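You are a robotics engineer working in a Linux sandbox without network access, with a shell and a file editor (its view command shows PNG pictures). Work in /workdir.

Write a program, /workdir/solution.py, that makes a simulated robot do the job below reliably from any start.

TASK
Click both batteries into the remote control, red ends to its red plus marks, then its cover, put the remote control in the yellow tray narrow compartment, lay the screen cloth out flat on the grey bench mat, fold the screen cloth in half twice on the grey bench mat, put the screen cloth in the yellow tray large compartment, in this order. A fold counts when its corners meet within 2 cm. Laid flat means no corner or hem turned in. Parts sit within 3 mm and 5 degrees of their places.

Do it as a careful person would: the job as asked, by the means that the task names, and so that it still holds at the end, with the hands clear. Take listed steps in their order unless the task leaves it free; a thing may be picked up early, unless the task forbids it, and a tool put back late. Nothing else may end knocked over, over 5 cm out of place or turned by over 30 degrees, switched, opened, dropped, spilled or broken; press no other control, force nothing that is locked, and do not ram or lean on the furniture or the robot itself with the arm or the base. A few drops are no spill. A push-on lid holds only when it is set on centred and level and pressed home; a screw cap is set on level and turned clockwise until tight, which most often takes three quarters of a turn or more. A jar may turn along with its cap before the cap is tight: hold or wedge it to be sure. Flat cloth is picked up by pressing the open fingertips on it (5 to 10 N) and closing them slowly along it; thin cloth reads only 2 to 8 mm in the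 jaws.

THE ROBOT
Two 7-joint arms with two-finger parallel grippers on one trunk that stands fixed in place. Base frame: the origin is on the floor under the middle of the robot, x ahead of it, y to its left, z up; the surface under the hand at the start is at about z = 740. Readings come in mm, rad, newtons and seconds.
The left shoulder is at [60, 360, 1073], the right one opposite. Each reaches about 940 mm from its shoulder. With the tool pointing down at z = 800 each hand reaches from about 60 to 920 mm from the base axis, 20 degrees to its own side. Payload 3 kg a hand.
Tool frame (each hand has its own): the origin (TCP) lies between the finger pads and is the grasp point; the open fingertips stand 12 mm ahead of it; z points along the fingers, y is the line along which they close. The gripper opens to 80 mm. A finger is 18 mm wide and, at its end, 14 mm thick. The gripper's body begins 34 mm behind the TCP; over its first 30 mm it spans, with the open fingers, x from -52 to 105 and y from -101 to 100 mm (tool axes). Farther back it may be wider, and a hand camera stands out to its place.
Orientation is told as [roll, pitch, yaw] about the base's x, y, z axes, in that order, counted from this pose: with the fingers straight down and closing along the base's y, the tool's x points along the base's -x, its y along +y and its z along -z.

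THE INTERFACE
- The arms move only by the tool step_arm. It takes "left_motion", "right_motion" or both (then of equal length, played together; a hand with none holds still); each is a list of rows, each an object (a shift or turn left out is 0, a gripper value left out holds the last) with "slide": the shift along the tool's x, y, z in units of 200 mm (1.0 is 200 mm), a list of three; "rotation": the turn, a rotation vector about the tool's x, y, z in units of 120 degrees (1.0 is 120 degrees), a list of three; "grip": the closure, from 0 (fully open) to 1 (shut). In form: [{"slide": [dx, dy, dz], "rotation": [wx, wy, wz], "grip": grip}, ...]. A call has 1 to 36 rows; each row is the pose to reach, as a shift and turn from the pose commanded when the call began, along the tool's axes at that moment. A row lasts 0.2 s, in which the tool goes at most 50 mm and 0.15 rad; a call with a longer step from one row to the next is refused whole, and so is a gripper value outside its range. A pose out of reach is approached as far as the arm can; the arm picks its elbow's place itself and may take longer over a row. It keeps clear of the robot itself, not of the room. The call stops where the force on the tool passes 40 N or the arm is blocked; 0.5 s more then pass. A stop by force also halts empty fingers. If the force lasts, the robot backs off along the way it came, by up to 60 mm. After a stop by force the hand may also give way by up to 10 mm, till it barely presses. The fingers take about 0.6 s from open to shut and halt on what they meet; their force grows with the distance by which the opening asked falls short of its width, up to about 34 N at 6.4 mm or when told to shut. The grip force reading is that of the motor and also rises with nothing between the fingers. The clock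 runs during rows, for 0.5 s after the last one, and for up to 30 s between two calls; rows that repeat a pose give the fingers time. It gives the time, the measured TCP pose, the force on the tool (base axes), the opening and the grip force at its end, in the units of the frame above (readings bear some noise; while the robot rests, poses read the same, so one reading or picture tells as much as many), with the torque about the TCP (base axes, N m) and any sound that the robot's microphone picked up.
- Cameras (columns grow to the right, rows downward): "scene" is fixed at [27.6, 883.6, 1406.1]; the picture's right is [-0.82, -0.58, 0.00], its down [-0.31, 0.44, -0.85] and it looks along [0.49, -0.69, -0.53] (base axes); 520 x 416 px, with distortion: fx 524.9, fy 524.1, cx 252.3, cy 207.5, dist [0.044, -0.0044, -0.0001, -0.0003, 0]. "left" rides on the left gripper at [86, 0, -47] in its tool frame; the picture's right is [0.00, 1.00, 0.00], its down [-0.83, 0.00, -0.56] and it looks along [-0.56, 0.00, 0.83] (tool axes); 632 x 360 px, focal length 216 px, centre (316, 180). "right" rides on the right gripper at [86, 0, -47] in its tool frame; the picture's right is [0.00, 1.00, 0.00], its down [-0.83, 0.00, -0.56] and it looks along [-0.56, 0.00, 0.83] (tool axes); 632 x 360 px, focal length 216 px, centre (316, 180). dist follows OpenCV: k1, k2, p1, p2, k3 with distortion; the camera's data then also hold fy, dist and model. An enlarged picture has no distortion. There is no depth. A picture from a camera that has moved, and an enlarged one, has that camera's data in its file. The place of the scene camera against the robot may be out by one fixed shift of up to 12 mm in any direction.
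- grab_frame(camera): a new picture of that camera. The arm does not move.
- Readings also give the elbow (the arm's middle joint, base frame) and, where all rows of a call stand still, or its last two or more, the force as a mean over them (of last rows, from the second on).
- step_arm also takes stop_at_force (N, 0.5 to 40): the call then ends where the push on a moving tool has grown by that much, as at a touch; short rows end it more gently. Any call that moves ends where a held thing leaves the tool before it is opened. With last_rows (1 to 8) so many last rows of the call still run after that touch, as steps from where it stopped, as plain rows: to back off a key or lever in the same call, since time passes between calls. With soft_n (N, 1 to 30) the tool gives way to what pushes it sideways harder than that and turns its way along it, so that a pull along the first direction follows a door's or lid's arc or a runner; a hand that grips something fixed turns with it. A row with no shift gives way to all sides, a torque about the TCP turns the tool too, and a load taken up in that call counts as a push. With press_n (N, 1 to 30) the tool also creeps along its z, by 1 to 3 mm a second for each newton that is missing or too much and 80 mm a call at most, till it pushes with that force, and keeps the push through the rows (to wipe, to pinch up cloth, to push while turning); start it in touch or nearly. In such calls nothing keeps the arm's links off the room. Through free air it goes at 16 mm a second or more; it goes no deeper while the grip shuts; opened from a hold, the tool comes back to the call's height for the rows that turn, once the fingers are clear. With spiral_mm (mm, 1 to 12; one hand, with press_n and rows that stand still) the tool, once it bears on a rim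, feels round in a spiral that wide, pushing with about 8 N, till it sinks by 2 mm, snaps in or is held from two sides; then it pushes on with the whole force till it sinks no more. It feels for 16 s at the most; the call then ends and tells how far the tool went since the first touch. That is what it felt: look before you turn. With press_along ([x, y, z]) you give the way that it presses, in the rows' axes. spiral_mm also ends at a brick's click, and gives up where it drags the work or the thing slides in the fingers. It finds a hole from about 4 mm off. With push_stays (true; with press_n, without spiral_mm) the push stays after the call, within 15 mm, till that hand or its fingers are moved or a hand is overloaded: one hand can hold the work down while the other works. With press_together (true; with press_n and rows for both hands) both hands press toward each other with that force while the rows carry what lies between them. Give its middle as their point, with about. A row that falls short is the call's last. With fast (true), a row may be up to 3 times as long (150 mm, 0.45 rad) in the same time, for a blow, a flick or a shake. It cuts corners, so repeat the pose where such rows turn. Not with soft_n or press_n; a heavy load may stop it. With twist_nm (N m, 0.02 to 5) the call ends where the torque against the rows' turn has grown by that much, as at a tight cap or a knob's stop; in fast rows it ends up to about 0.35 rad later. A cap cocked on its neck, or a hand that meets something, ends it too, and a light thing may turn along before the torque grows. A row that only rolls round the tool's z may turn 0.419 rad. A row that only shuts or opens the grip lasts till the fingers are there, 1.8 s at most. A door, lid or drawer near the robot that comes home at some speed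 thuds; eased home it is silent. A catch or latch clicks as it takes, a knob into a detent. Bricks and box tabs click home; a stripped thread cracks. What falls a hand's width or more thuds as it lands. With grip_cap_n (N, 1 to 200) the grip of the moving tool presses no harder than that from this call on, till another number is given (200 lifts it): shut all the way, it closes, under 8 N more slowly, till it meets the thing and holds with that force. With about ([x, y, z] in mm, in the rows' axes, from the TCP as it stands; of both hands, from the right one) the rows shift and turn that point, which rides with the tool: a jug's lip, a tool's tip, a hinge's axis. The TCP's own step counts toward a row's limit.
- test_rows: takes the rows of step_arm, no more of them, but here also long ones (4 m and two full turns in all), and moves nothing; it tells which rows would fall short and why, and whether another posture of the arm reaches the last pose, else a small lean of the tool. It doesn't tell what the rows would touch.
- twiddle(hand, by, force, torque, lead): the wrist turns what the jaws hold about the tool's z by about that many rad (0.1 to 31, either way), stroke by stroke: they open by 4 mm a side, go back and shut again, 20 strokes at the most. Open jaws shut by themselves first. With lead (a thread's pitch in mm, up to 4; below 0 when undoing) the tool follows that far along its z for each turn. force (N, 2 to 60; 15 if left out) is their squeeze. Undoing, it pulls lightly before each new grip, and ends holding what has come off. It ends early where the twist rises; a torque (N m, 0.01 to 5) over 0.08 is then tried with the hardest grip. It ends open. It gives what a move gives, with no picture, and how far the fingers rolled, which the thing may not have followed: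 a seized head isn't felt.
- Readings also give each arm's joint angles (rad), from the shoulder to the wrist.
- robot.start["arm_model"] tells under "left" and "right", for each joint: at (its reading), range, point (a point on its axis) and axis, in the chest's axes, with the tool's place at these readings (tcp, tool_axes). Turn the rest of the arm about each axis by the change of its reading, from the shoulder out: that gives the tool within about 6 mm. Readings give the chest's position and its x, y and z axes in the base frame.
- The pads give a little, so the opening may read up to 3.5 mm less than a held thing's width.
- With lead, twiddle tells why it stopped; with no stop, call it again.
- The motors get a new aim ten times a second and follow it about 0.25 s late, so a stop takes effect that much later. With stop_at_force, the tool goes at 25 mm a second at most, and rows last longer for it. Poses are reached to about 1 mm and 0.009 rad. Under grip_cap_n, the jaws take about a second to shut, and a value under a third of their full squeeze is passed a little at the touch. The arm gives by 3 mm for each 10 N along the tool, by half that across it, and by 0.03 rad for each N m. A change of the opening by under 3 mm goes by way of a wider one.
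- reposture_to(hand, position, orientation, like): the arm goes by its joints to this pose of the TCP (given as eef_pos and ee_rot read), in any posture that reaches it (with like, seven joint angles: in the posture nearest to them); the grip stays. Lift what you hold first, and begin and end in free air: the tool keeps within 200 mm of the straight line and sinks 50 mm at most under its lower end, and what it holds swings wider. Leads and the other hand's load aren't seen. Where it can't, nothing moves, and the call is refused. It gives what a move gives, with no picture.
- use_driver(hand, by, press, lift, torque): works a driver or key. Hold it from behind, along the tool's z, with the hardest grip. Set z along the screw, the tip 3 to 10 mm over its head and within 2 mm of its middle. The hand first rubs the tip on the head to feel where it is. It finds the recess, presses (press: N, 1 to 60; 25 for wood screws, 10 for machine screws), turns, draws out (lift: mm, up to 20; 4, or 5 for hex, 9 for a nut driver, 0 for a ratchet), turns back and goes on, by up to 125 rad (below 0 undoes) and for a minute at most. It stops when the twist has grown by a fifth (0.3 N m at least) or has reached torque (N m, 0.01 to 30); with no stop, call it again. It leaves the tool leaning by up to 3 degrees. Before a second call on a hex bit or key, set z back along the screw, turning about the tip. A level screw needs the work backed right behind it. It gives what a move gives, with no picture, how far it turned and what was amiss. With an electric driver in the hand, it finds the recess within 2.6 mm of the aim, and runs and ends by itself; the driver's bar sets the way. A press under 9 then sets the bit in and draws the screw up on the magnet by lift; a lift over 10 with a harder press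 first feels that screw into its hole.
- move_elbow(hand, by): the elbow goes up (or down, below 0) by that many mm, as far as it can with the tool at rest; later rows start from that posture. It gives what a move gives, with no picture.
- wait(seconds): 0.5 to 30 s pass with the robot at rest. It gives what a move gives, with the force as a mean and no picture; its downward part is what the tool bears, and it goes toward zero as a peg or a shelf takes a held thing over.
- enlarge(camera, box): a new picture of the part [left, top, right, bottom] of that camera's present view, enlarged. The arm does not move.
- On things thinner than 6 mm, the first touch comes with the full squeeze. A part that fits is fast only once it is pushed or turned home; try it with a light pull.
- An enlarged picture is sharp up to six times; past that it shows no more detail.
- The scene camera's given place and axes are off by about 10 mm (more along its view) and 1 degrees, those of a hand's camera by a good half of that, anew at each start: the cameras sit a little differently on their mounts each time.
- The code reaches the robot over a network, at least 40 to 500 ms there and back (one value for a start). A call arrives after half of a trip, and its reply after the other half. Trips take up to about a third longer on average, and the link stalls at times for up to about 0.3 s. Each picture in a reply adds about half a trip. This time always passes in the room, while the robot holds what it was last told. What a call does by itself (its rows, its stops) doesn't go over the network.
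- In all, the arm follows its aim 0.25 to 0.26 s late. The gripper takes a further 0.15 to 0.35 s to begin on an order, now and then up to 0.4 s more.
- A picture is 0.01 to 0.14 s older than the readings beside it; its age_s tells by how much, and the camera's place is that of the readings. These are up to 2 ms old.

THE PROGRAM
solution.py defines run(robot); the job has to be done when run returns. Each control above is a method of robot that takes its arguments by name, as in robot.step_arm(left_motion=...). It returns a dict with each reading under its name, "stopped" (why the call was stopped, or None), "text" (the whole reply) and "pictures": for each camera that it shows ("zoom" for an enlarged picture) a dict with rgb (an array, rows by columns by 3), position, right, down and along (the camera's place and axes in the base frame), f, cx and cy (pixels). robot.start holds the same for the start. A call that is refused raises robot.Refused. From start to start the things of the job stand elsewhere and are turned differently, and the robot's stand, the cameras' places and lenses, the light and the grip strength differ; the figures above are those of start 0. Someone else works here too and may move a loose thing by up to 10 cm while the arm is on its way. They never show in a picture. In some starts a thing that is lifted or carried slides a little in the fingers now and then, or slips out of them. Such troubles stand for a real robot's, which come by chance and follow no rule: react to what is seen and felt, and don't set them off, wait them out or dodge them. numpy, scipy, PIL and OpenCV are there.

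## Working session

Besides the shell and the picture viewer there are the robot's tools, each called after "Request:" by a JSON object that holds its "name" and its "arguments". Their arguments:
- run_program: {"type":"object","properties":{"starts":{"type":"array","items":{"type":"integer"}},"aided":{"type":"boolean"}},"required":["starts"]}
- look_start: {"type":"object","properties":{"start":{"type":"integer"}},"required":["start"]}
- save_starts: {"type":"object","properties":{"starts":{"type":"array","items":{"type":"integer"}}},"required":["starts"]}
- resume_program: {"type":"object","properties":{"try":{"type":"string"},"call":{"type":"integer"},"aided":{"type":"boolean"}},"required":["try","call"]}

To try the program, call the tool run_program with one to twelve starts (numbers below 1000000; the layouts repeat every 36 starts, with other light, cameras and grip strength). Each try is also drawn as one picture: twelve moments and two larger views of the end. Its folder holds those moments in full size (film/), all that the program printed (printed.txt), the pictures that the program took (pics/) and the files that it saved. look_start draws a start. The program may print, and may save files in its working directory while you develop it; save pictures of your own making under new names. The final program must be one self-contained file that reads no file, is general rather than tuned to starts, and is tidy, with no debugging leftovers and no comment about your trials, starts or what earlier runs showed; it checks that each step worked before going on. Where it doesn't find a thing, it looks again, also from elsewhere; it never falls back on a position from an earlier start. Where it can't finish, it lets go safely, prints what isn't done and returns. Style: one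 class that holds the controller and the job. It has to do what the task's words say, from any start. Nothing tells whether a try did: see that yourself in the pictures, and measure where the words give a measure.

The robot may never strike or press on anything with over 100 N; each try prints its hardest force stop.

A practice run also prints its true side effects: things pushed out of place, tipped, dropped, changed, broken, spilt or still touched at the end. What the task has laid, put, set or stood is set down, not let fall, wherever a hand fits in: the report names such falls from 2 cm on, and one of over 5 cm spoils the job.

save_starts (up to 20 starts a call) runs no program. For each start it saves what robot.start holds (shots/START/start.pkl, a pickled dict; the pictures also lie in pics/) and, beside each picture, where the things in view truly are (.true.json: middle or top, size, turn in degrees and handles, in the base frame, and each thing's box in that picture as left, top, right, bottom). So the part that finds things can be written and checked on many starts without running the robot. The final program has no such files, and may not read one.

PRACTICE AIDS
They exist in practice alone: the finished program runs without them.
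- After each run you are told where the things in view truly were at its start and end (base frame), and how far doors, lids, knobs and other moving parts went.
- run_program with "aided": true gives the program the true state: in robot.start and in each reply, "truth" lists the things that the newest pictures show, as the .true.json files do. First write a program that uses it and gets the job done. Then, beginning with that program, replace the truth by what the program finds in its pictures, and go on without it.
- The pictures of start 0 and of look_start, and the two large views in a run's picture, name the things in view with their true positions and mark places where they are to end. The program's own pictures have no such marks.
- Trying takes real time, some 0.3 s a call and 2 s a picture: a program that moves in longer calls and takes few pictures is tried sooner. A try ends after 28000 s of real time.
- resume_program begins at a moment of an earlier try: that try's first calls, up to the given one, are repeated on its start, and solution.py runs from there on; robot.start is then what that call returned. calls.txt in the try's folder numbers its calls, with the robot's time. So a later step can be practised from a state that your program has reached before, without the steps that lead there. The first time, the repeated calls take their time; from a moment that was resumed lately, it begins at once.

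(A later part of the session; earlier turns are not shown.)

Request:
{"name": "run_program", "arguments": {"starts": [664,711,723,767,809,852,673,715,726,775,827,863], "aided": true}}

```text
start 664: the program ran to its end; ended at 226 s after 131 calls; force stops 0; side effects: none; picture: runs/051_start664/film.png
truly, at the start (base frame, mm): remote control middle [453.0, -298.0, 761.0], turned -89.0 degrees; battery middle [389.0, -359.0, 755.0], turned -89.0 degrees; battery middle [353.0, -360.0, 755.0], turned 91.0 degrees; battery cover middle [370.0, -249.0, 757.0], turned -95.0 degrees; yellow tray narrow compartment top [642.0, 380.0, 744.0], turned -102.0 degrees; screen cloth middle [537.0, 122.0, 753.0], its own corners [[411.0, 29.0, 741.0], [620.0, 9.0, 741.0], [655.0, 204.0, 743.0], [439.0, 229.0, 742.0]], 43% lying open; grey bench mat top [480.0, 111.0, 740.0], turned 0.0 degrees; yellow tray large compartment top [492.0, 413.0, 744.0], turned -102.0 degrees; remote board middle [411.0, -299.0, 745.0], turned -179.0 degrees; red loom middle [570.0, -436.0, 743.0]; red plug middle [547.0, -518.0, 745.0], turned -85.0 degrees; yellow tray middle [536.0, 403.0, 752.0], turned -102.0 degrees; red plug middle [593.0, -518.0, 745.0], turned -95.0 degrees; yellow loom middle [670.0, -436.0, 743.0]; yellow plug middle [647.0, -518.0, 745.0], turned -76.0 degrees; yellow plug middle [693.0, -518.0, 745.0], turned -109.0 degrees
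truly, at the end (base frame, mm): remote control middle [453.0, -298.0, 761.0], turned -89.0 degrees; battery middle [389.0, -359.0, 755.0], turned -89.0 degrees; battery middle [353.0, -360.0, 755.0], turned 91.0 degrees; battery cover middle [370.0, -249.0, 757.0], turned -95.0 degrees; yellow tray narrow compartment top [642.0, 380.0, 744.0], turned -102.0 degrees; screen cloth middle [484.0, 416.0, 751.0], its own corners [[532.0, 313.0, 745.0], [536.0, 367.0, 745.0], [524.0, 313.0, 745.0], [567.0, 327.0, 745.0]], 30% lying open; grey bench mat top [480.0, 111.0, 740.0], turned 0.0 degrees; yellow tray large compartment top [492.0, 413.0, 744.0], turned -102.0 degrees; yellow tray middle [536.0, 403.0, 752.0], turned -102.0 degrees; pilot bulb middle [550.0, 610.0, 765.0], turned -90.0 degrees; control knob middle [595.0, 610.0, 756.0], turned -40.0 degrees; screening can middle [700.0, 607.0, 778.0], turned -90.0 degrees; fuse cap middle [647.0, 620.0, 761.0], turned -90.0 degrees; remote board middle [411.0, -299.0, 745.0], turned -179.0 degrees; red loom middle [570.0, -436.0, 743.0]; red plug middle [547.0, -518.0, 745.0], turned -85.0 degrees
! strip bottom-top near (29 -11) far (32 0) size [330. 163.]
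! quarter (74 -2) (16 -7) (39 -46) max 74 size [180. 174.]
! tray (53 9) (-2 8) (22 -31) max 55 size [192. 171.]
DONE [-5. -3.] 633

start 711: the program ran to its end; ended at 206 s after 137 calls; force stops 0; side effects: none; picture: runs/051_start711/film.png
truly, at the start (base frame, mm): remote control middle [380.0, -349.0, 761.0], turned 174.0 degrees; battery middle [327.0, -279.0, 755.0], turned 174.0 degrees; battery middle [331.0, -243.0, 755.0], turned -6.0 degrees; battery cover middle [439.0, -273.0, 757.0], turned 168.0 degrees; yellow tray narrow compartment top [678.0, 380.0, 744.0], turned -88.0 degrees; screen cloth middle [538.0, 107.0, 753.0], its own corners [[428.0, -6.0, 741.0], [638.0, 8.0, 741.0], [641.0, 206.0, 744.0], [423.0, 196.0, 742.0]], 42% lying open; grey bench mat top [480.0, 111.0, 740.0], turned 0.0 degrees; yellow tray large compartment top [524.0, 375.0, 744.0], turned -88.0 degrees; red loom middle [570.0, -436.0, 743.0]; remote board middle [384.0, -308.0, 745.0], turned 84.0 degrees; red plug middle [547.0, -518.0, 745.0], turned -85.0 degrees; red plug middle [593.0, -518.0, 745.0], turned -95.0 degrees; yellow loom middle [670.0, -436.0, 743.0]; yellow plug middle [647.0, -518.0, 745.0], turned -76.0 degrees; yellow plug middle [693.0, -518.0, 745.0], turned -109.0 degrees
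truly, at the end (base frame, mm): remote control middle [380.0, -349.0, 761.0], turned 174.0 degrees; battery middle [327.0, -279.0, 755.0], turned 174.0 degrees; battery middle [331.0, -243.0, 755.0], turned -6.0 degrees; battery cover middle [439.0, -273.0, 757.0], turned 168.0 degrees; screen cloth middle [520.0, 373.0, 756.0], its own corners [[585.0, 286.0, 749.0], [580.0, 351.0, 745.0], [589.0, 292.0, 745.0], [602.0, 295.0, 745.0]], 26% lying open; grey bench mat top [480.0, 111.0, 740.0], turned 0.0 degrees; yellow tray large compartment top [524.0, 375.0, 744.0], turned -88.0 degrees; yellow tray middle [569.0, 376.0, 752.0], turned -88.0 degrees; screening can middle [700.0, 607.0, 778.0], turned -90.0 degrees; control knob middle [595.0, 610.0, 756.0], turned -40.0 degrees; pilot bulb middle [550.0, 610.0, 765.0], turned -90.0 degrees; fuse cap middle [647.0, 620.0, 761.0], turned -90.0 degrees; remote board middle [384.0, -308.0, 745.0], turned 84.0 degrees; red loom middle [570.0, -436.0, 743.0]; red plug middle [547.0, -518.0, 745.0], turned -85.0 degrees; screening can middle [700.0, 655.0, 778.0], turned -90.0 degrees
! strip bottom-top near (22 -26) far (21 1) size [322. 167.]
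! quarter (71 -16) (31 -35) (28 -47) max 72 size [181. 170.]
! tray (65 3) (6 -4) (8 -17) max 65 size [173. 171.]
DONE [-12.  -3.] 535

start 723: the program ran to its end; ended at 277 s after 137 calls; force stops 0; side effects: none; picture: runs/051_start723/film.png
truly, at the start (base frame, mm): remote control middle [483.0, -230.0, 761.0], turned -173.0 degrees; battery middle [416.0, -173.0, 755.0], turned -173.0 degrees; battery middle [412.0, -137.0, 755.0], turned 7.0 degrees; battery cover middle [523.0, -142.0, 757.0], turned -179.0 degrees; yellow tray narrow compartment top [622.0, 398.0, 744.0], turned -90.0 degrees; screen cloth middle [527.0, 87.0, 753.0], its own corners [[438.0, -42.0, 741.0], [642.0, 8.0, 741.0], [612.0, 203.0, 744.0], [399.0, 156.0, 742.0]], 43% lying open; grey bench mat top [480.0, 111.0, 740.0], turned 0.0 degrees; yellow tray large compartment top [468.0, 398.0, 744.0], turned -90.0 degrees; red loom middle [570.0, -436.0, 743.0]; yellow loom middle [670.0, -436.0, 743.0]; remote board middle [478.0, -188.0, 745.0], turned 97.0 degrees; red plug middle [593.0, -518.0, 745.0], turned -95.0 degrees; red plug middle [547.0, -518.0, 745.0], turned -85.0 degrees; yellow plug middle [647.0, -518.0, 745.0], turned -76.0 degrees; yellow plug middle [693.0, -518.0, 745.0], turned -109.0 degrees
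truly, at the end (base frame, mm): remote control middle [483.0, -230.0, 761.0], turned -173.0 degrees; battery middle [416.0, -173.0, 755.0], turned -173.0 degrees; battery middle [412.0, -137.0, 755.0], turned 7.0 degrees; battery cover middle [523.0, -142.0, 757.0], turned -179.0 degrees; yellow tray narrow compartment top [622.0, 398.0, 744.0], turned -90.0 degrees; screen cloth middle [464.0, 396.0, 751.0], its own corners [[532.0, 315.0, 748.0], [530.0, 358.0, 745.0], [563.0, 341.0, 745.0], [555.0, 314.0, 745.0]], 29% lying open; grey bench mat top [480.0, 111.0, 740.0], turned 0.0 degrees; yellow tray large compartment top [468.0, 398.0, 744.0], turned -90.0 degrees; yellow tray middle [513.0, 398.0, 752.0], turned -90.0 degrees; pilot bulb middle [550.0, 610.0, 765.0], turned -90.0 degrees; control knob middle [595.0, 610.0, 756.0], turned -40.0 degrees; fuse cap middle [647.0, 620.0, 761.0], turned -90.0 degrees; screening can middle [700.0, 607.0, 778.0], turned -90.0 degrees; red loom middle [570.0, -436.0, 743.0]; red plug middle [547.0, -518.0, 745.0], turned -85.0 degrees; fittings board middle [625.0, 655.0, 750.0], turned -90.0 degrees
! strip bottom-top near (5 -23) far (5 -34) size [320. 172.]
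! quarter (63 -6) (42 -47) (9 -34) max 63 size [177. 177.]
! tray (43 -1) (24 -33) (-3 -23) max 51 size [183. 168.]
DONE [-2. -8.] 743

start 767: the program ran to its end; ended at 220 s after 127 calls; force stops 1, the hardest at 40 N; side effects: none; picture: runs/051_start767/film.png
truly, at the start (base frame, mm): remote control middle [374.0, -143.0, 761.0], turned -8.0 degrees; battery middle [425.0, -215.0, 755.0], turned -8.0 degrees; battery middle [420.0, -250.0, 755.0], turned 172.0 degrees; battery cover middle [313.0, -217.0, 757.0], turned -14.0 degrees; yellow tray narrow compartment top [600.0, 436.0, 744.0], turned -86.0 degrees; screen cloth middle [495.0, 66.0, 753.0], its own corners [[377.0, -38.0, 741.0], [588.0, -39.0, 741.0], [605.0, 158.0, 744.0], [387.0, 164.0, 742.0]], 43% lying open; grey bench mat top [480.0, 111.0, 740.0], turned 0.0 degrees; yellow tray large compartment top [447.0, 425.0, 744.0], turned -86.0 degrees; remote board middle [368.0, -184.0, 745.0], turned -98.0 degrees; red loom middle [570.0, -436.0, 743.0]; yellow loom middle [670.0, -436.0, 743.0]; red plug middle [547.0, -518.0, 745.0], turned -85.0 degrees; red plug middle [593.0, -518.0, 745.0], turned -95.0 degrees; yellow tray middle [491.0, 428.0, 752.0], turned -86.0 degrees; yellow plug middle [647.0, -518.0, 745.0], turned -76.0 degrees
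truly, at the end (base frame, mm): remote control middle [374.0, -143.0, 761.0], turned -8.0 degrees; battery middle [425.0, -215.0, 755.0], turned -8.0 degrees; battery middle [420.0, -250.0, 755.0], turned 172.0 degrees; battery cover middle [313.0, -217.0, 757.0], turned -14.0 degrees; yellow tray narrow compartment top [600.0, 436.0, 744.0], turned -86.0 degrees; screen cloth middle [442.0, 439.0, 753.0], its own corners [[535.0, 379.0, 750.0], [509.0, 382.0, 745.0], [520.0, 369.0, 746.0], [522.0, 372.0, 747.0]], 24% lying open; grey bench mat top [480.0, 111.0, 740.0], turned 0.0 degrees; yellow tray large compartment top [447.0, 425.0, 744.0], turned -86.0 degrees; yellow tray middle [491.0, 428.0, 752.0], turned -86.0 degrees; pilot bulb middle [550.0, 610.0, 765.0], turned -90.0 degrees; control knob middle [595.0, 610.0, 756.0], turned -40.0 degrees; fuse cap middle [647.0, 620.0, 761.0], turned -90.0 degrees; screening can middle [700.0, 607.0, 778.0], turned -90.0 degrees; control knob middle [597.0, 655.0, 756.0], turned -125.0 degrees; fittings board middle [625.0, 655.0, 750.0], turned -90.0 degrees; red loom middle [570.0, -436.0, 743.0]
! strip bottom-top near (4 4) far (6 1) size [315. 154.]
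! quarter (32 -2) (35 -25) (30 -21) max 43 size [160. 162.]
! tray (6 26) (-8 16) (-6 14) max 26 size [163. 157.]
DONE [-9. 15.] 556

start 809: the program ran to its end; ended at 197 s after 123 calls; force stops 0; side effects: none; picture: runs/051_start809/film.png
truly, at the start (base frame, mm): remote control middle [503.0, -124.0, 761.0], turned 12.0 degrees; battery middle [576.0, -175.0, 755.0], turned 12.0 degrees; battery middle [583.0, -210.0, 755.0], turned -168.0 degrees; battery cover middle [471.0, -214.0, 757.0], turned 6.0 degrees; yellow tray narrow compartment top [573.0, 455.0, 744.0], turned -108.0 degrees; screen cloth middle [520.0, 158.0, 753.0], its own corners [[434.0, 27.0, 741.0], [637.0, 82.0, 741.0], [602.0, 276.0, 744.0], [390.0, 224.0, 742.0]], 43% lying open; grey bench mat top [480.0, 210.0, 740.0], turned 0.0 degrees; yellow tray large compartment top [427.0, 501.0, 744.0], turned -108.0 degrees; red loom middle [570.0, -336.0, 743.0]; remote board middle [512.0, -165.0, 745.0], turned -78.0 degrees; yellow loom middle [670.0, -336.0, 743.0]; red plug middle [547.0, -418.0, 745.0], turned -85.0 degrees; red plug middle [593.0, -418.0, 745.0], turned -95.0 degrees; yellow plug middle [647.0, -418.0, 745.0], turned -76.0 degrees; yellow plug middle [693.0, -418.0, 745.0], turned -109.0 degrees
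truly, at the end (base frame, mm): remote control middle [503.0, -124.0, 761.0], turned 12.0 degrees; battery middle [576.0, -175.0, 755.0], turned 12.0 degrees; battery middle [583.0, -210.0, 755.0], turned -168.0 degrees; battery cover middle [471.0, -214.0, 757.0], turned 6.0 degrees; yellow tray narrow compartment top [573.0, 455.0, 744.0], turned -108.0 degrees; screen cloth middle [428.0, 510.0, 752.0], its own corners [[453.0, 394.0, 745.0], [499.0, 459.0, 745.0], [482.0, 422.0, 745.0], [493.0, 410.0, 745.0]], 30% lying open; grey bench mat top [480.0, 210.0, 740.0], turned 0.0 degrees; yellow tray large compartment top [427.0, 501.0, 744.0], turned -108.0 degrees; yellow tray middle [469.0, 488.0, 752.0], turned -108.0 degrees; red plug middle [547.0, -418.0, 745.0], turned -85.0 degrees; pilot bulb middle [550.0, 710.0, 765.0], turned -90.0 degrees; control knob middle [595.0, 710.0, 756.0], turned -40.0 degrees; red plug middle [593.0, -418.0, 745.0], turned -95.0 degrees; red loom middle [570.0, -336.0, 743.0]; fuse cap middle [647.0, 720.0, 761.0], turned -90.0 degrees; screening can middle [700.0, 707.0, 778.0], turned -90.0 degrees
! strip bottom-top near (20 -25) far (21 3) size [325. 167.]
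! quarter (80 -40) (52 -47) (45 -61) max 89 size [179. 174.]
! tray (74 -28) (34 -21) (25 -35) max 80 size [179. 175.]
DONE [-3. -2.] 539

start 852: the program ran to its end; ended at 228 s after 132 calls; force stops 0; side effects: none; picture: runs/051_start852/film.png
truly, at the start (base frame, mm): remote control middle [476.0, -255.0, 761.0], turned -164.0 degrees; battery middle [400.0, -210.0, 755.0], turned -164.0 degrees; battery middle [390.0, -175.0, 755.0], turned 16.0 degrees; battery cover middle [501.0, -162.0, 757.0], turned -170.0 degrees; yellow tray narrow compartment top [651.0, 422.0, 744.0], turned -82.0 degrees; screen cloth middle [471.0, 96.0, 753.0], its own corners [[372.0, -26.0, 741.0], [580.0, 7.0, 741.0], [565.0, 205.0, 743.0], [349.0, 175.0, 742.0]], 43% lying open; grey bench mat top [480.0, 111.0, 740.0], turned 0.0 degrees; yellow tray large compartment top [499.0, 400.0, 744.0], turned -82.0 degrees; remote board middle [464.0, -215.0, 745.0], turned 106.0 degrees; red loom middle [570.0, -436.0, 743.0]; yellow loom middle [670.0, -436.0, 743.0]; red plug middle [547.0, -518.0, 745.0], turned -85.0 degrees; red plug middle [593.0, -518.0, 745.0], turned -95.0 degrees; yellow plug middle [647.0, -518.0, 745.0], turned -76.0 degrees; yellow plug middle [693.0, -518.0, 745.0], turned -109.0 degrees
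truly, at the end (base frame, mm): remote control middle [476.0, -255.0, 761.0], turned -164.0 degrees; battery middle [400.0, -210.0, 755.0], turned -164.0 degrees; battery middle [390.0, -175.0, 755.0], turned 16.0 degrees; battery cover middle [501.0, -162.0, 757.0], turned -170.0 degrees; yellow tray narrow compartment top [651.0, 422.0, 744.0], turned -82.0 degrees; screen cloth middle [485.0, 394.0, 754.0], its own corners [[566.0, 322.0, 748.0], [537.0, 377.0, 745.0], [587.0, 344.0, 745.0], [593.0, 346.0, 748.0]], 28% lying open; grey bench mat top [480.0, 111.0, 740.0], turned 0.0 degrees; yellow tray large compartment top [499.0, 400.0, 744.0], turned -82.0 degrees; yellow tray middle [544.0, 406.0, 752.0], turned -82.0 degrees; pilot bulb middle [550.0, 610.0, 765.0], turned -90.0 degrees; control knob middle [595.0, 610.0, 756.0], turned -40.0 degrees; screening can middle [700.0, 607.0, 778.0], turned -90.0 degrees; fuse cap middle [647.0, 620.0, 761.0], turned -90.0 degrees; control knob middle [597.0, 655.0, 756.0], turned -125.0 degrees; screening can middle [700.0, 655.0, 778.0], turned -90.0 degrees; red loom middle [570.0, -436.0, 743.0]
! strip bottom-top near (22 -30) far (21 2) size [328. 170.]
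! quarter (71 -26) (24 -39) (22 -42) max 76 size [176. 171.]
! tray (61 12) (15 -26) (15 -33) max 64 size [178. 175.]
DONE [-13.  -7.] 598

start 673: the program ran to its end; ended at 231 s after 133 calls; force stops 0; side effects: none; picture: runs/051_start673/film.png
truly, at the start (base frame, mm): remote control middle [434.0, -270.0, 761.0], turned 153.0 degrees; battery middle [410.0, -185.0, 755.0], turned 153.0 degrees; battery middle [426.0, -153.0, 755.0], turned -27.0 degrees; battery cover middle [516.0, -219.0, 757.0], turned 147.0 degrees; yellow tray narrow compartment top [562.0, 429.0, 744.0], turned -83.0 degrees; screen cloth middle [503.0, 58.0, 753.0], its own corners [[430.0, -82.0, 741.0], [627.0, -7.0, 741.0], [572.0, 183.0, 744.0], [367.0, 110.0, 742.0]], 43% lying open; grey bench mat top [480.0, 111.0, 740.0], turned 0.0 degrees; yellow tray large compartment top [410.0, 409.0, 744.0], turned -83.0 degrees; red loom middle [570.0, -436.0, 743.0]; remote board middle [453.0, -232.0, 745.0], turned 63.0 degrees; yellow loom middle [670.0, -436.0, 743.0]; red plug middle [547.0, -518.0, 745.0], turned -85.0 degrees; red plug middle [593.0, -518.0, 745.0], turned -95.0 degrees; yellow plug middle [647.0, -518.0, 745.0], turned -76.0 degrees; yellow plug middle [693.0, -518.0, 745.0], turned -109.0 degrees; yellow tray middle [454.0, 415.0, 752.0], turned -83.0 degrees
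truly, at the end (base frame, mm): remote control middle [434.0, -270.0, 761.0], turned 153.0 degrees; battery middle [410.0, -185.0, 755.0], turned 153.0 degrees; battery middle [426.0, -153.0, 755.0], turned -27.0 degrees; battery cover middle [516.0, -219.0, 757.0], turned 147.0 degrees; yellow tray narrow compartment top [562.0, 429.0, 744.0], turned -83.0 degrees; screen cloth middle [406.0, 401.0, 750.0], its own corners [[486.0, 327.0, 748.0], [473.0, 372.0, 745.0], [491.0, 330.0, 745.0], [503.0, 326.0, 745.0]], 29% lying open; grey bench mat top [480.0, 111.0, 740.0], turned 0.0 degrees; yellow tray large compartment top [410.0, 409.0, 744.0], turned -83.0 degrees; yellow tray middle [454.0, 415.0, 752.0], turned -83.0 degrees; pilot bulb middle [550.0, 610.0, 765.0], turned -90.0 degrees; control knob middle [595.0, 610.0, 756.0], turned -40.0 degrees; fuse cap middle [647.0, 620.0, 761.0], turned -90.0 degrees; red loom middle [570.0, -436.0, 743.0]; red plug middle [547.0, -518.0, 745.0], turned -85.0 degrees; control knob middle [597.0, 655.0, 756.0], turned -125.0 degrees; screening can middle [700.0, 607.0, 778.0], turned -90.0 degrees
! strip bottom-top near (8 -28) far (6 -33) size [319. 172.]
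! quarter (55 4) (29 -25) (22 -36) max 55 size [177. 174.]
! tray (46 8) (2 -5) (-3 -17) max 55 size [180. 167.]
DONE [-7. -9.] 598

start 715: the program ran to its end; ended at 240 s after 144 calls; force stops 5, the hardest at 40 N; side effects: none; picture: runs/051_start715/film.png
truly, at the start (base frame, mm): remote control middle [446.0, -407.0, 761.0], turned -122.0 degrees; battery middle [360.0, -424.0, 755.0], turned -122.0 degrees; battery middle [329.0, -404.0, 755.0], turned 58.0 degrees; battery cover middle [404.0, -321.0, 757.0], turned -128.0 degrees; yellow tray narrow compartment top [628.0, 348.0, 744.0], turned -70.0 degrees; screen cloth middle [531.0, -23.0, 753.0], its own corners [[419.0, -133.0, 741.0], [629.0, -123.0, 741.0], [636.0, 75.0, 744.0], [418.0, 70.0, 742.0]], 44% lying open; grey bench mat top [480.0, 10.0, 740.0], turned 0.0 degrees; yellow tray large compartment top [485.0, 295.0, 744.0], turned -70.0 degrees; remote board middle [411.0, -385.0, 745.0], turned 148.0 degrees; red loom middle [570.0, -536.0, 743.0]; red plug middle [547.0, -618.0, 745.0], turned -85.0 degrees; yellow loom middle [670.0, -536.0, 743.0]; red plug middle [593.0, -618.0, 745.0], turned -95.0 degrees; yellow plug middle [647.0, -618.0, 745.0], turned -76.0 degrees; yellow plug middle [693.0, -618.0, 745.0], turned -109.0 degrees
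truly, at the end (base frame, mm): remote control middle [446.0, -407.0, 761.0], turned -122.0 degrees; battery middle [360.0, -424.0, 755.0], turned -122.0 degrees; battery middle [329.0, -404.0, 755.0], turned 58.0 degrees; battery cover middle [404.0, -321.0, 757.0], turned -128.0 degrees; yellow tray narrow compartment top [628.0, 348.0, 744.0], turned -70.0 degrees; screen cloth middle [477.0, 298.0, 751.0], its own corners [[586.0, 265.0, 745.0], [540.0, 240.0, 745.0], [556.0, 224.0, 745.0], [576.0, 232.0, 745.0]], 29% lying open; grey bench mat top [480.0, 10.0, 740.0], turned 0.0 degrees; yellow tray large compartment top [485.0, 295.0, 744.0], turned -70.0 degrees; yellow tray middle [526.0, 310.0, 752.0], turned -70.0 degrees; pilot bulb middle [550.0, 510.0, 765.0], turned -90.0 degrees; control knob middle [595.0, 510.0, 756.0], turned -40.0 degrees; fuse cap middle [647.0, 520.0, 761.0], turned -90.0 degrees; screening can middle [700.0, 507.0, 778.0], turned -90.0 degrees; remote board middle [411.0, -385.0, 745.0], turned 148.0 degrees; control knob middle [597.0, 555.0, 756.0], turned -125.0 degrees; fittings board middle [625.0, 555.0, 750.0], turned -90.0 degrees
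! strip bottom-top near (-8 8) far (-7 -32) size [315. 163.]
! quarter (-11 60) (-8 26) (-10 4) max 61 size [185. 158.]
! tray (-15 50) (-34 38) (-30 16) max 52 size [175. 167.]
DONE [-9.  5.] 650

start 726: the program ran to its end; ended at 193 s after 125 calls; force stops 0; side effects: none; picture: runs/051_start726/film.png
truly, at the start (base frame, mm): remote control middle [396.0, -265.0, 761.0], turned 91.0 degrees; battery middle [460.0, -205.0, 755.0], turned 91.0 degrees; battery middle [496.0, -204.0, 755.0], turned -89.0 degrees; battery cover middle [478.0, -315.0, 757.0], turned 85.0 degrees; yellow tray narrow compartment top [565.0, 399.0, 744.0], turned -105.0 degrees; screen cloth middle [483.0, 176.0, 753.0], its own corners [[363.0, 74.0, 741.0], [574.0, 70.0, 741.0], [595.0, 266.0, 743.0], [377.0, 276.0, 742.0]], 43% lying open; grey bench mat top [480.0, 160.0, 740.0], turned 0.0 degrees; yellow tray large compartment top [417.0, 439.0, 744.0], turned -105.0 degrees; red loom middle [570.0, -386.0, 743.0]; red plug middle [547.0, -468.0, 745.0], turned -85.0 degrees; red plug middle [593.0, -468.0, 745.0], turned -95.0 degrees; yellow loom middle [670.0, -386.0, 743.0]; yellow plug middle [647.0, -468.0, 745.0], turned -76.0 degrees; remote board middle [438.0, -265.0, 745.0], turned 1.0 degrees; yellow plug middle [693.0, -468.0, 745.0], turned -109.0 degrees; yellow tray middle [460.0, 428.0, 752.0], turned -105.0 degrees
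truly, at the end (base frame, mm): remote control middle [396.0, -265.0, 761.0], turned 91.0 degrees; battery middle [460.0, -205.0, 755.0], turned 91.0 degrees; battery middle [496.0, -204.0, 755.0], turned -89.0 degrees; battery cover middle [478.0, -315.0, 757.0], turned 85.0 degrees; screen cloth middle [416.0, 445.0, 752.0], its own corners [[466.0, 353.0, 747.0], [462.0, 373.0, 745.0], [495.0, 368.0, 745.0], [480.0, 348.0, 745.0]], 26% lying open; grey bench mat top [480.0, 160.0, 740.0], turned 0.0 degrees; yellow tray large compartment top [417.0, 439.0, 744.0], turned -105.0 degrees; yellow tray middle [460.0, 428.0, 752.0], turned -105.0 degrees; red plug middle [547.0, -468.0, 745.0], turned -85.0 degrees; red loom middle [570.0, -386.0, 743.0]; red plug middle [593.0, -468.0, 745.0], turned -95.0 degrees; remote board middle [438.0, -265.0, 745.0], turned 1.0 degrees; yellow plug middle [647.0, -468.0, 745.0], turned -76.0 degrees; yellow loom middle [670.0, -386.0, 743.0]; fittings board middle [625.0, 705.0, 750.0], turned -90.0 degrees; yellow plug middle [693.0, -468.0, 745.0], turned -109.0 degrees
! strip bottom-top near (21 -26) far (18 -1) size [324. 168.]
! quarter (38 -3) (36 -37) (4 -23) max 52 size [173. 179.]
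! tray (19 8) (20 -26) (-2 -15) max 33 size [185. 159.]
DONE [-5.  2.] 511

start 775: the program ran to its end; ended at 272 s after 131 calls; force stops 1, the hardest at 40 N; side effects: none; picture: runs/051_start775/film.png
truly, at the start (base frame, mm): remote control middle [487.0, -283.0, 761.0], turned 162.0 degrees; battery middle [451.0, -203.0, 755.0], turned 162.0 degrees; battery middle [462.0, -169.0, 755.0], turned -18.0 degrees; battery cover middle [560.0, -221.0, 757.0], turned 156.0 degrees; yellow tray narrow compartment top [640.0, 424.0, 744.0], turned -73.0 degrees; screen cloth middle [456.0, 85.0, 753.0], its own corners [[388.0, -57.0, 741.0], [583.0, 24.0, 741.0], [522.0, 212.0, 743.0], [319.0, 133.0, 742.0]], 43% lying open; grey bench mat top [480.0, 111.0, 740.0], turned 0.0 degrees; yellow tray large compartment top [493.0, 378.0, 744.0], turned -73.0 degrees; remote board middle [500.0, -243.0, 745.0], turned 72.0 degrees; yellow tray middle [536.0, 391.0, 752.0], turned -73.0 degrees; red loom middle [570.0, -436.0, 743.0]; yellow loom middle [670.0, -436.0, 743.0]; red plug middle [547.0, -518.0, 745.0], turned -85.0 degrees; red plug middle [593.0, -518.0, 745.0], turned -95.0 degrees
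truly, at the end (base frame, mm): remote control middle [487.0, -283.0, 761.0], turned 162.0 degrees; battery middle [451.0, -203.0, 755.0], turned 162.0 degrees; battery middle [462.0, -169.0, 755.0], turned -18.0 degrees; battery cover middle [560.0, -221.0, 757.0], turned 156.0 degrees; yellow tray narrow compartment top [640.0, 424.0, 744.0], turned -73.0 degrees; screen cloth middle [488.0, 379.0, 755.0], its own corners [[592.0, 341.0, 747.0], [510.0, 330.0, 745.0], [565.0, 341.0, 745.0], [601.0, 336.0, 745.0]], 24% lying open; grey bench mat top [480.0, 111.0, 740.0], turned 0.0 degrees; yellow tray large compartment top [493.0, 378.0, 744.0], turned -73.0 degrees; yellow tray middle [536.0, 391.0, 752.0], turned -73.0 degrees; pilot bulb middle [550.0, 610.0, 765.0], turned -90.0 degrees; control knob middle [595.0, 610.0, 756.0], turned -40.0 degrees; screening can middle [700.0, 607.0, 778.0], turned -90.0 degrees; fuse cap middle [647.0, 620.0, 761.0], turned -90.0 degrees; control knob middle [597.0, 655.0, 756.0], turned -125.0 degrees; red loom middle [570.0, -436.0, 743.0]; red plug middle [547.0, -518.0, 745.0], turned -85.0 degrees
! strip bottom-top near (15 -27) far (14 -16) size [320. 170.]
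! quarter (37 9) (39 -21) (21 -30) max 44 size [171. 176.]
! tray (20 80) (10 25) (-8 -6) max 91 size [163. 164.]
DONE [-6.  2.] 679

start 827: the program ran to its end; ended at 212 s after 137 calls; force stops 0; side effects: none; picture: runs/051_start827/film.png
truly, at the start (base frame, mm): remote control middle [456.0, -308.0, 761.0], turned -165.0 degrees; battery middle [381.0, -260.0, 755.0], turned -165.0 degrees; battery middle [372.0, -225.0, 755.0], turned 15.0 degrees; battery cover middle [483.0, -216.0, 757.0], turned -171.0 degrees; yellow tray narrow compartment top [591.0, 453.0, 744.0], turned -87.0 degrees; screen cloth middle [539.0, 72.0, 753.0], its own corners [[446.0, -55.0, 741.0], [652.0, -11.0, 741.0], [627.0, 186.0, 744.0], [413.0, 145.0, 742.0]], 43% lying open; grey bench mat top [480.0, 111.0, 740.0], turned 0.0 degrees; yellow tray large compartment top [438.0, 446.0, 744.0], turned -87.0 degrees; remote board middle [445.0, -267.0, 745.0], turned 105.0 degrees; red loom middle [570.0, -436.0, 743.0]; yellow loom middle [670.0, -436.0, 743.0]; red plug middle [547.0, -518.0, 745.0], turned -85.0 degrees; red plug middle [593.0, -518.0, 745.0], turned -95.0 degrees; yellow plug middle [647.0, -518.0, 745.0], turned -76.0 degrees; yellow tray middle [482.0, 448.0, 752.0], turned -87.0 degrees; yellow plug middle [693.0, -518.0, 745.0], turned -109.0 degrees
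truly, at the end (base frame, mm): remote control middle [456.0, -308.0, 761.0], turned -165.0 degrees; battery middle [381.0, -260.0, 755.0], turned -165.0 degrees; battery middle [372.0, -225.0, 755.0], turned 15.0 degrees; battery cover middle [483.0, -216.0, 757.0], turned -171.0 degrees; yellow tray narrow compartment top [591.0, 453.0, 744.0], turned -87.0 degrees; screen cloth middle [435.0, 437.0, 749.0], its own corners [[508.0, 364.0, 750.0], [498.0, 366.0, 745.0], [515.0, 367.0, 745.0], [529.0, 364.0, 745.0]], 27% lying open; grey bench mat top [480.0, 111.0, 740.0], turned 0.0 degrees; yellow tray large compartment top [438.0, 446.0, 744.0], turned -87.0 degrees; yellow tray middle [482.0, 448.0, 752.0], turned -87.0 degrees; pilot bulb middle [550.0, 610.0, 765.0], turned -90.0 degrees; fuse cap middle [647.0, 620.0, 761.0], turned -90.0 degrees; screening can middle [700.0, 607.0, 778.0], turned -90.0 degrees; fittings board middle [625.0, 655.0, 750.0], turned -90.0 degrees; smoothing capacitor middle [647.0, 685.0, 778.0], turned -90.0 degrees; screening can middle [700.0, 655.0, 778.0], turned -90.0 degrees; red loom middle [570.0, -436.0, 743.0]
! strip bottom-top near (21 -23) far (20 0) size [323. 165.]
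! quarter (49 -10) (49 -34) (40 -48) max 62 size [170. 174.]
! tray (2 10) (3 -7) (-1 -21) max 31 size [182. 159.]
DONE [-2. -7.] 570

start 863: the program ran to its end; ended at 223 s after 133 calls; force stops 0; side effects: none; picture: runs/051_start863/film.png
truly, at the start (base frame, mm): remote control middle [456.0, -308.0, 761.0], turned -165.0 degrees; battery middle [381.0, -260.0, 755.0], turned -165.0 degrees; battery middle [372.0, -225.0, 755.0], turned 15.0 degrees; battery cover middle [483.0, -216.0, 757.0], turned -171.0 degrees; yellow tray narrow compartment top [591.0, 453.0, 744.0], turned -87.0 degrees; screen cloth middle [539.0, 72.0, 753.0], its own corners [[446.0, -55.0, 741.0], [652.0, -11.0, 741.0], [627.0, 186.0, 744.0], [413.0, 145.0, 742.0]], 43% lying open; grey bench mat top [480.0, 111.0, 740.0], turned 0.0 degrees; yellow tray large compartment top [438.0, 446.0, 744.0], turned -87.0 degrees; remote board middle [445.0, -267.0, 745.0], turned 105.0 degrees; red loom middle [570.0, -436.0, 743.0]; yellow loom middle [670.0, -436.0, 743.0]; red plug middle [547.0, -518.0, 745.0], turned -85.0 degrees; red plug middle [593.0, -518.0, 745.0], turned -95.0 degrees; yellow plug middle [647.0, -518.0, 745.0], turned -76.0 degrees; yellow plug middle [693.0, -518.0, 745.0], turned -109.0 degrees
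truly, at the end (base frame, mm): remote control middle [456.0, -308.0, 761.0], turned -165.0 degrees; battery middle [381.0, -260.0, 755.0], turned -165.0 degrees; battery middle [372.0, -225.0, 755.0], turned 15.0 degrees; battery cover middle [483.0, -216.0, 757.0], turned -171.0 degrees; yellow tray narrow compartment top [591.0, 453.0, 744.0], turned -87.0 degrees; screen cloth middle [436.0, 445.0, 757.0], its own corners [[506.0, 371.0, 754.0], [488.0, 401.0, 745.0], [504.0, 363.0, 745.0], [520.0, 367.0, 745.0]], 21% lying open; grey bench mat top [480.0, 111.0, 740.0], turned 0.0 degrees; yellow tray large compartment top [437.0, 446.0, 744.0], turned -87.0 degrees; yellow tray middle [482.0, 448.0, 752.0], turned -87.0 degrees; pilot bulb middle [550.0, 610.0, 765.0], turned -90.0 degrees; control knob middle [595.0, 610.0, 756.0], turned -40.0 degrees; fuse cap middle [647.0, 620.0, 761.0], turned -90.0 degrees; screening can middle [700.0, 607.0, 778.0], turned -90.0 degrees; control knob middle [597.0, 655.0, 756.0], turned -125.0 degrees; fittings board middle [625.0, 655.0, 750.0], turned -90.0 degrees; smoothing capacitor middle [647.0, 685.0, 778.0], turned -90.0 degrees
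! strip bottom-top near (23 -28) far (22 3) size [324. 168.]
! quarter (38 22) (15 -9) (12 -22) max 51 size [177. 170.]
! tray (29 19) (-8 2) (-3 -14) max 47 size [167. 157.]
DONE [-4.  2.] 628
```

```bash
cd /workdir; for s in 664 673 711 715 723 726 767 775 809 827 852 863; do echo "## $s v$((s/36%6))"; grep -E "^  (f[12]|c |pinch|margin)" runs/051_start$s/log.txt | sed -E 's/ \[\[.*//; s/stops so far.*N//' | cut -c3-70 | tr '\n' '|'; echo; done
```

```text
## 664 v0
pinch 2.9/8 2.8/6|pinch 2.6/11 2.2/11|pinch 2.7/13 1.9/16|f1 pinched [ 54.  15. -22. -14.] [2.7, 1.9]|f1 low [ 48.  17. -28. -14.] [2.7, 2.1]|margin 33.0 middle width 174.3|pinch 8.2/23 3.0/8|pinch 8.2/23 2.7/10|pinch 8.2/23 2.6/12|f2 pinched [ 23. -17. -17.  24.] [8.2, 2.6]|f2 low [ 30. -29. -28.  28.] [3.4, 2.6]|f2 930 [3.4, 2.6]|f2 762 [4.0, 2.7]|pinch 3.8/26|c pinched (66 4) (7 -1) (31 -40) 3.8|c turned (53 -15) (4 3) (13 -44) 3.7|c rim (49 7) (-2 6) (13 -32) 3.7|c laid (54 8) (-2 8) (21 -31) 3.7|
## 673 v0
pinch 3.0/13 2.9/3|pinch 2.9/13 2.6/8|pinch 2.4/30 2.3/30|f1 pinched [ 25.  22. -17. -17.] [2.4, 2.3]|f1 low [ 28.  30. -17. -17.] [2.4, 2.3]|margin 44.5 middle width 176.3|pinch 8.3/19 2.6/6|pinch 8.4/20 2.7/12|pinch 8.4/19 2.3/15|f2 pinched [ 20. -16. -18.  23.] [8.4, 2.3]|f2 low [ 22. -22. -22.  26.] [4.3, 2.3]|f2 930 [4.3, 2.3]|f2 762 [4.2, 2.3]|pinch 5.8/20|c pinched (47 11) (20 -19) (14 -30) 5.8|c turned (43 -6) (5 -18) (-5 -25) 5.2|c rim (26 17) (3 -6) (-2 -17) 5.2|c laid (44 8) (1 -6) (-3 -18) 5.2|
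## 711 v1
pinch 2.6/27 2.5/26|f1 pinched [ 25.  15. -21. -20.] [2.6, 2.5]|f1 low [ 30.  14. -28. -18.] [2.6, 2.5]|margin 25.0 middle width 170.6|pinch 7.0/26 2.4/26|f2 pinched [ 24. -17. -18.  25.] [7.0, 2.4]|f2 low [ 33. -22. -19.  27.] [2.0, 2.4]|f2 930 [2.0, 2.4]|f2 762 [2.0, 2.6]|pinch 3.9/27|c pinched (65 -10) (27 -28) (29 -42) 3.9|c turned (69 -32) (19 -28) (19 -42) 3.4|c rim (66 2) (12 -9) (14 -22) 3.4|c laid (64 6) (6 -3) (8 -16) 3.4|
## 715 v1
pinch 2.4/26 12.5/2  (the readings are from after the stop); the com|pinch 2.4/26 2.5/10  (the readings are from after the stop); the com|pinch 2.4/26 2.9/10  (the readings are from after the stop); the com|f1 pinched [ 10.  24. -14. -23.] [2.4, 2.9]|f1 low [ 14.  33. -12. -33.] [2.4, 2.9]|margin 26.5 middle width 165.0|pinch 4.0/6 2.9/12 |pinch 2.4/26 2.4/26 |f2 pinched [ 20. -12. -11.  28.] [2.4, 2.4]|f2 low [ 27. -16. -15.  34.] [2.4, 2.6]|f2 930 [2.4, 2.6]|f2 762 [2.5, 2.6]|pinch 8.3/7 |pinch 4.7/9 |pinch 3.6/26 |c pinched (-24 66) (-22 30) (-20 10) 3.6|c turned (-6 61) (-17 32) (-19 12) 3.6|c rim (-15 49) (-32 33) (-30 13) 3.6|c laid (-12 51) (-32 42) (-30 20) 3.6|
## 723 v2
pinch 2.5/11 3.1/10|pinch 2.8/14 2.9/13|pinch 2.7/16 2.5/15|f1 pinched [ 26.  20. -17. -18.] [2.7, 2.5]|f1 low [ 30.  30. -17. -18.] [2.9, 2.5]|margin 41.5 middle width 174.8|pinch 4.1/12 2.7/11|pinch 4.5/10 2.5/6|pinch 4.7/8 2.6/7|f2 pinched [ 18. -22. -25.  19.] [4.7, 2.6]|f2 low [ 23. -29. -33.  22.] [4.5, 2.5]|f2 930 [4.5, 2.5]|f2 762 [4.0, 2.6]|pinch 8.6/15|pinch 8.4/12|pinch 8.3/11|c pinched (58 -4) (37 -43) (5 -31) 8.3|c turned (43 -26) (7 -48) (-13 -24) 6.5|c rim (45 7) (30 -27) (1 -23) 6.4|c laid (44 2) (26 -30) (-1 -23) 6.4|
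## 726 v2
pinch 2.6/26 2.6/26|f1 pinched [ 26.  13. -20. -16.] [2.6, 2.6]|f1 low [ 31.  13. -26. -17.] [2.6, 2.5]|margin 24.0 middle width 170.5|pinch 11.5/25 2.3/26|f2 pinched [ 21. -23. -24.  20.] [11.5, 2.3]|f2 low [ 26. -35. -36.  18.] [11.2, 2.3]|f2 930 [11.2, 2.3]|f2 762 [11.2, 2.3]|pinch 5.1/26|c pinched (20 4) (23 -30) (-4 -17) 5.1|c turned (23 4) (18 -32) (-6 -14) 4.7|c rim (19 9) (23 -23) (-1 -15) 4.7|c laid (18 9) (21 -23) (-2 -14) 4.7|
## 767 v3
pinch 7.1/13 2.7/22|pinch 2.6/22 2.7/22|f1 pinched [ 20.  22. -26. -23.] [2.6, 2.7]|f1 low [ 19.  34. -28. -34.] [2.6, 2.7]|margin 18.0 middle width 157.6|pinch 8.2/20 3.3/22|f2 pinched [ 29. -24. -33.  35.] [8.2, 3.3]|f2 low [ 29. -24. -33.  35.] [7.9, 3.3]|f2 930 [7.9, 3.3]|f2 762 [8.0, 3.3]|pinch 8.8/18 |c pinched (13 13) (15 -10) (12 -6) 8.8|c turned (9 14) (9 -10) (7 -5) 3.8|c rim (0 28) (0 7) (-2 10) 3.8|c laid (0 23) (-13 12) (-7 13) 3.7|
## 775 v3
pinch 2.5/33 3.0/7 |pinch 2.5/32 2.8/11 |pinch 2.5/33 2.6/12 |f1 pinched [ 26.  21. -22. -18.] [2.5, 2.6]|f1 low [ 30.  31. -22. -18.] [2.5, 2.6]|margin 32.0 middle width 173.6|pinch 4.1/11 3.5/6 |pinch 3.3/32 3.7/6 |pinch 3.3/32 3.2/11 |f2 pinched [ 25. -22. -29.  31.] [3.3, 3.2]|f2 low [ 25. -27. -35.  31.] [3.3, 2.6]|f2 930 [3.3, 2.6]|f2 762 [3.6, 2.8]|pinch 8.0/29 |c pinched (27 16) (29 -14) (11 -24) 8.0|c turned (29 7) (22 -20) (1 -24) 4.1|c rim (33 65) (19 12) (5 -7) 4.1|c laid (7 79) (5 25) (-8 -8) 4.1|
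## 809 v4
pinch 2.3/38 2.6/39|f1 pinched [ 22.  17. -22. -16.] [2.3, 2.6]|f1 low [ 25.  17. -29. -17.] [2.3, 2.6]|margin 22.5 middle width 167.7|pinch 3.4/35 3.0/39|f2 pinched [ 35. -29. -32.  39.] [3.4, 3.0]|f2 low [ 42. -33. -34.  44.] [3.4, 3.0]|f2 930 [3.4, 3.0]|f2 762 [3.4, 3.0]|pinch 6.2/33|c pinched (64 -24) (35 -29) (27 -42) 6.2|c turned (62 -37) (33 -31) (23 -45) 5.6|c rim (73 -11) (31 -10) (26 -25) 5.6|c laid (76 -23) (35 -18) (28 -33) 5.6|
## 827 v4
pinch 2.6/25 2.5/25|f1 pinched [ 25.  16. -21. -20.] [2.6, 2.5]|f1 low [ 31.  12. -26. -19.] [2.6, 2.5]|margin 25.5 middle width 171.4|pinch 3.6/26 3.2/26|f2 pinched [ 35. -39. -32.  37.] [3.6, 3.2]|f2 low [ 47. -40. -33.  48.] [3.6, 3.2]|f2 930 [3.6, 3.2]|f2 762 [3.6, 3.2]|pinch 4.6/24|c pinched (13 5) (12 -19) (3 -34) 4.6|c turned (16 2) (1 -16) (-13 -23) 3.7|c rim (1 9) (3 -8) (-1 -22) 3.7|c laid (-1 10) (0 -7) (-4 -21) 4.5|
## 852 v5
pinch 9.2/2 2.5/12|pinch 6.0/4 2.3/21|pinch 4.1/5 2.3/21|f1 pinched [ 23.  15. -23. -18.] [4.1, 2.3]|f1 low [ 29.  14. -26. -17.] [2.4, 2.3]|margin 25.5 middle width 173.5|pinch 2.2/9 2.5/23|pinch 2.3/13 2.5/23|pinch 2.3/15 2.5/23|f2 pinched [ 22. -21. -20.  22.] [2.3, 2.5]|f2 low [ 30. -28. -23.  24.] [2.3, 2.6]|f2 930 [2.3, 2.6]|f2 762 [2.4, 2.6]|pinch 2.6/24|c pinched (71 -13) (26 -31) (25 -36) 2.6|c turned (70 -33) (18 -38) (16 -43) 2.6|c rim (61 24) (22 -30) (21 -36) 2.6|c laid (59 21) (20 -24) (21 -29) 2.6|
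## 863 v5
pinch 4.4/7 3.8/5|pinch 3.4/5 3.1/6|pinch 2.5/10 2.7/12|f1 pinched [ 24.  14. -23. -17.] [2.5, 2.7]|f1 low [ 30.  14. -27. -16.] [2.5, 2.6]|margin 25.5 middle width 170.9|pinch 3.6/31 6.7/4|pinch 3.6/31 4.8/4|pinch 3.6/31 2.8/6|f2 pinched [ 33. -19. -18.  26.] [3.6, 2.8]|f2 low [ 38. -24. -20.  29.] [3.6, 2.8]|f2 930 [3.6, 2.8]|f2 762 [3.9, 3.0]|pinch 3.0/32|c pinched (26 27) (7 -4) (10 -19) 3.0|c turned (31 14) (4 -4) (3 -19) 2.4|c rim (22 25) (-6 -3) (1 -19) 2.4|c laid (28 18) (-10 1) (-6 -14) 2.4|
```

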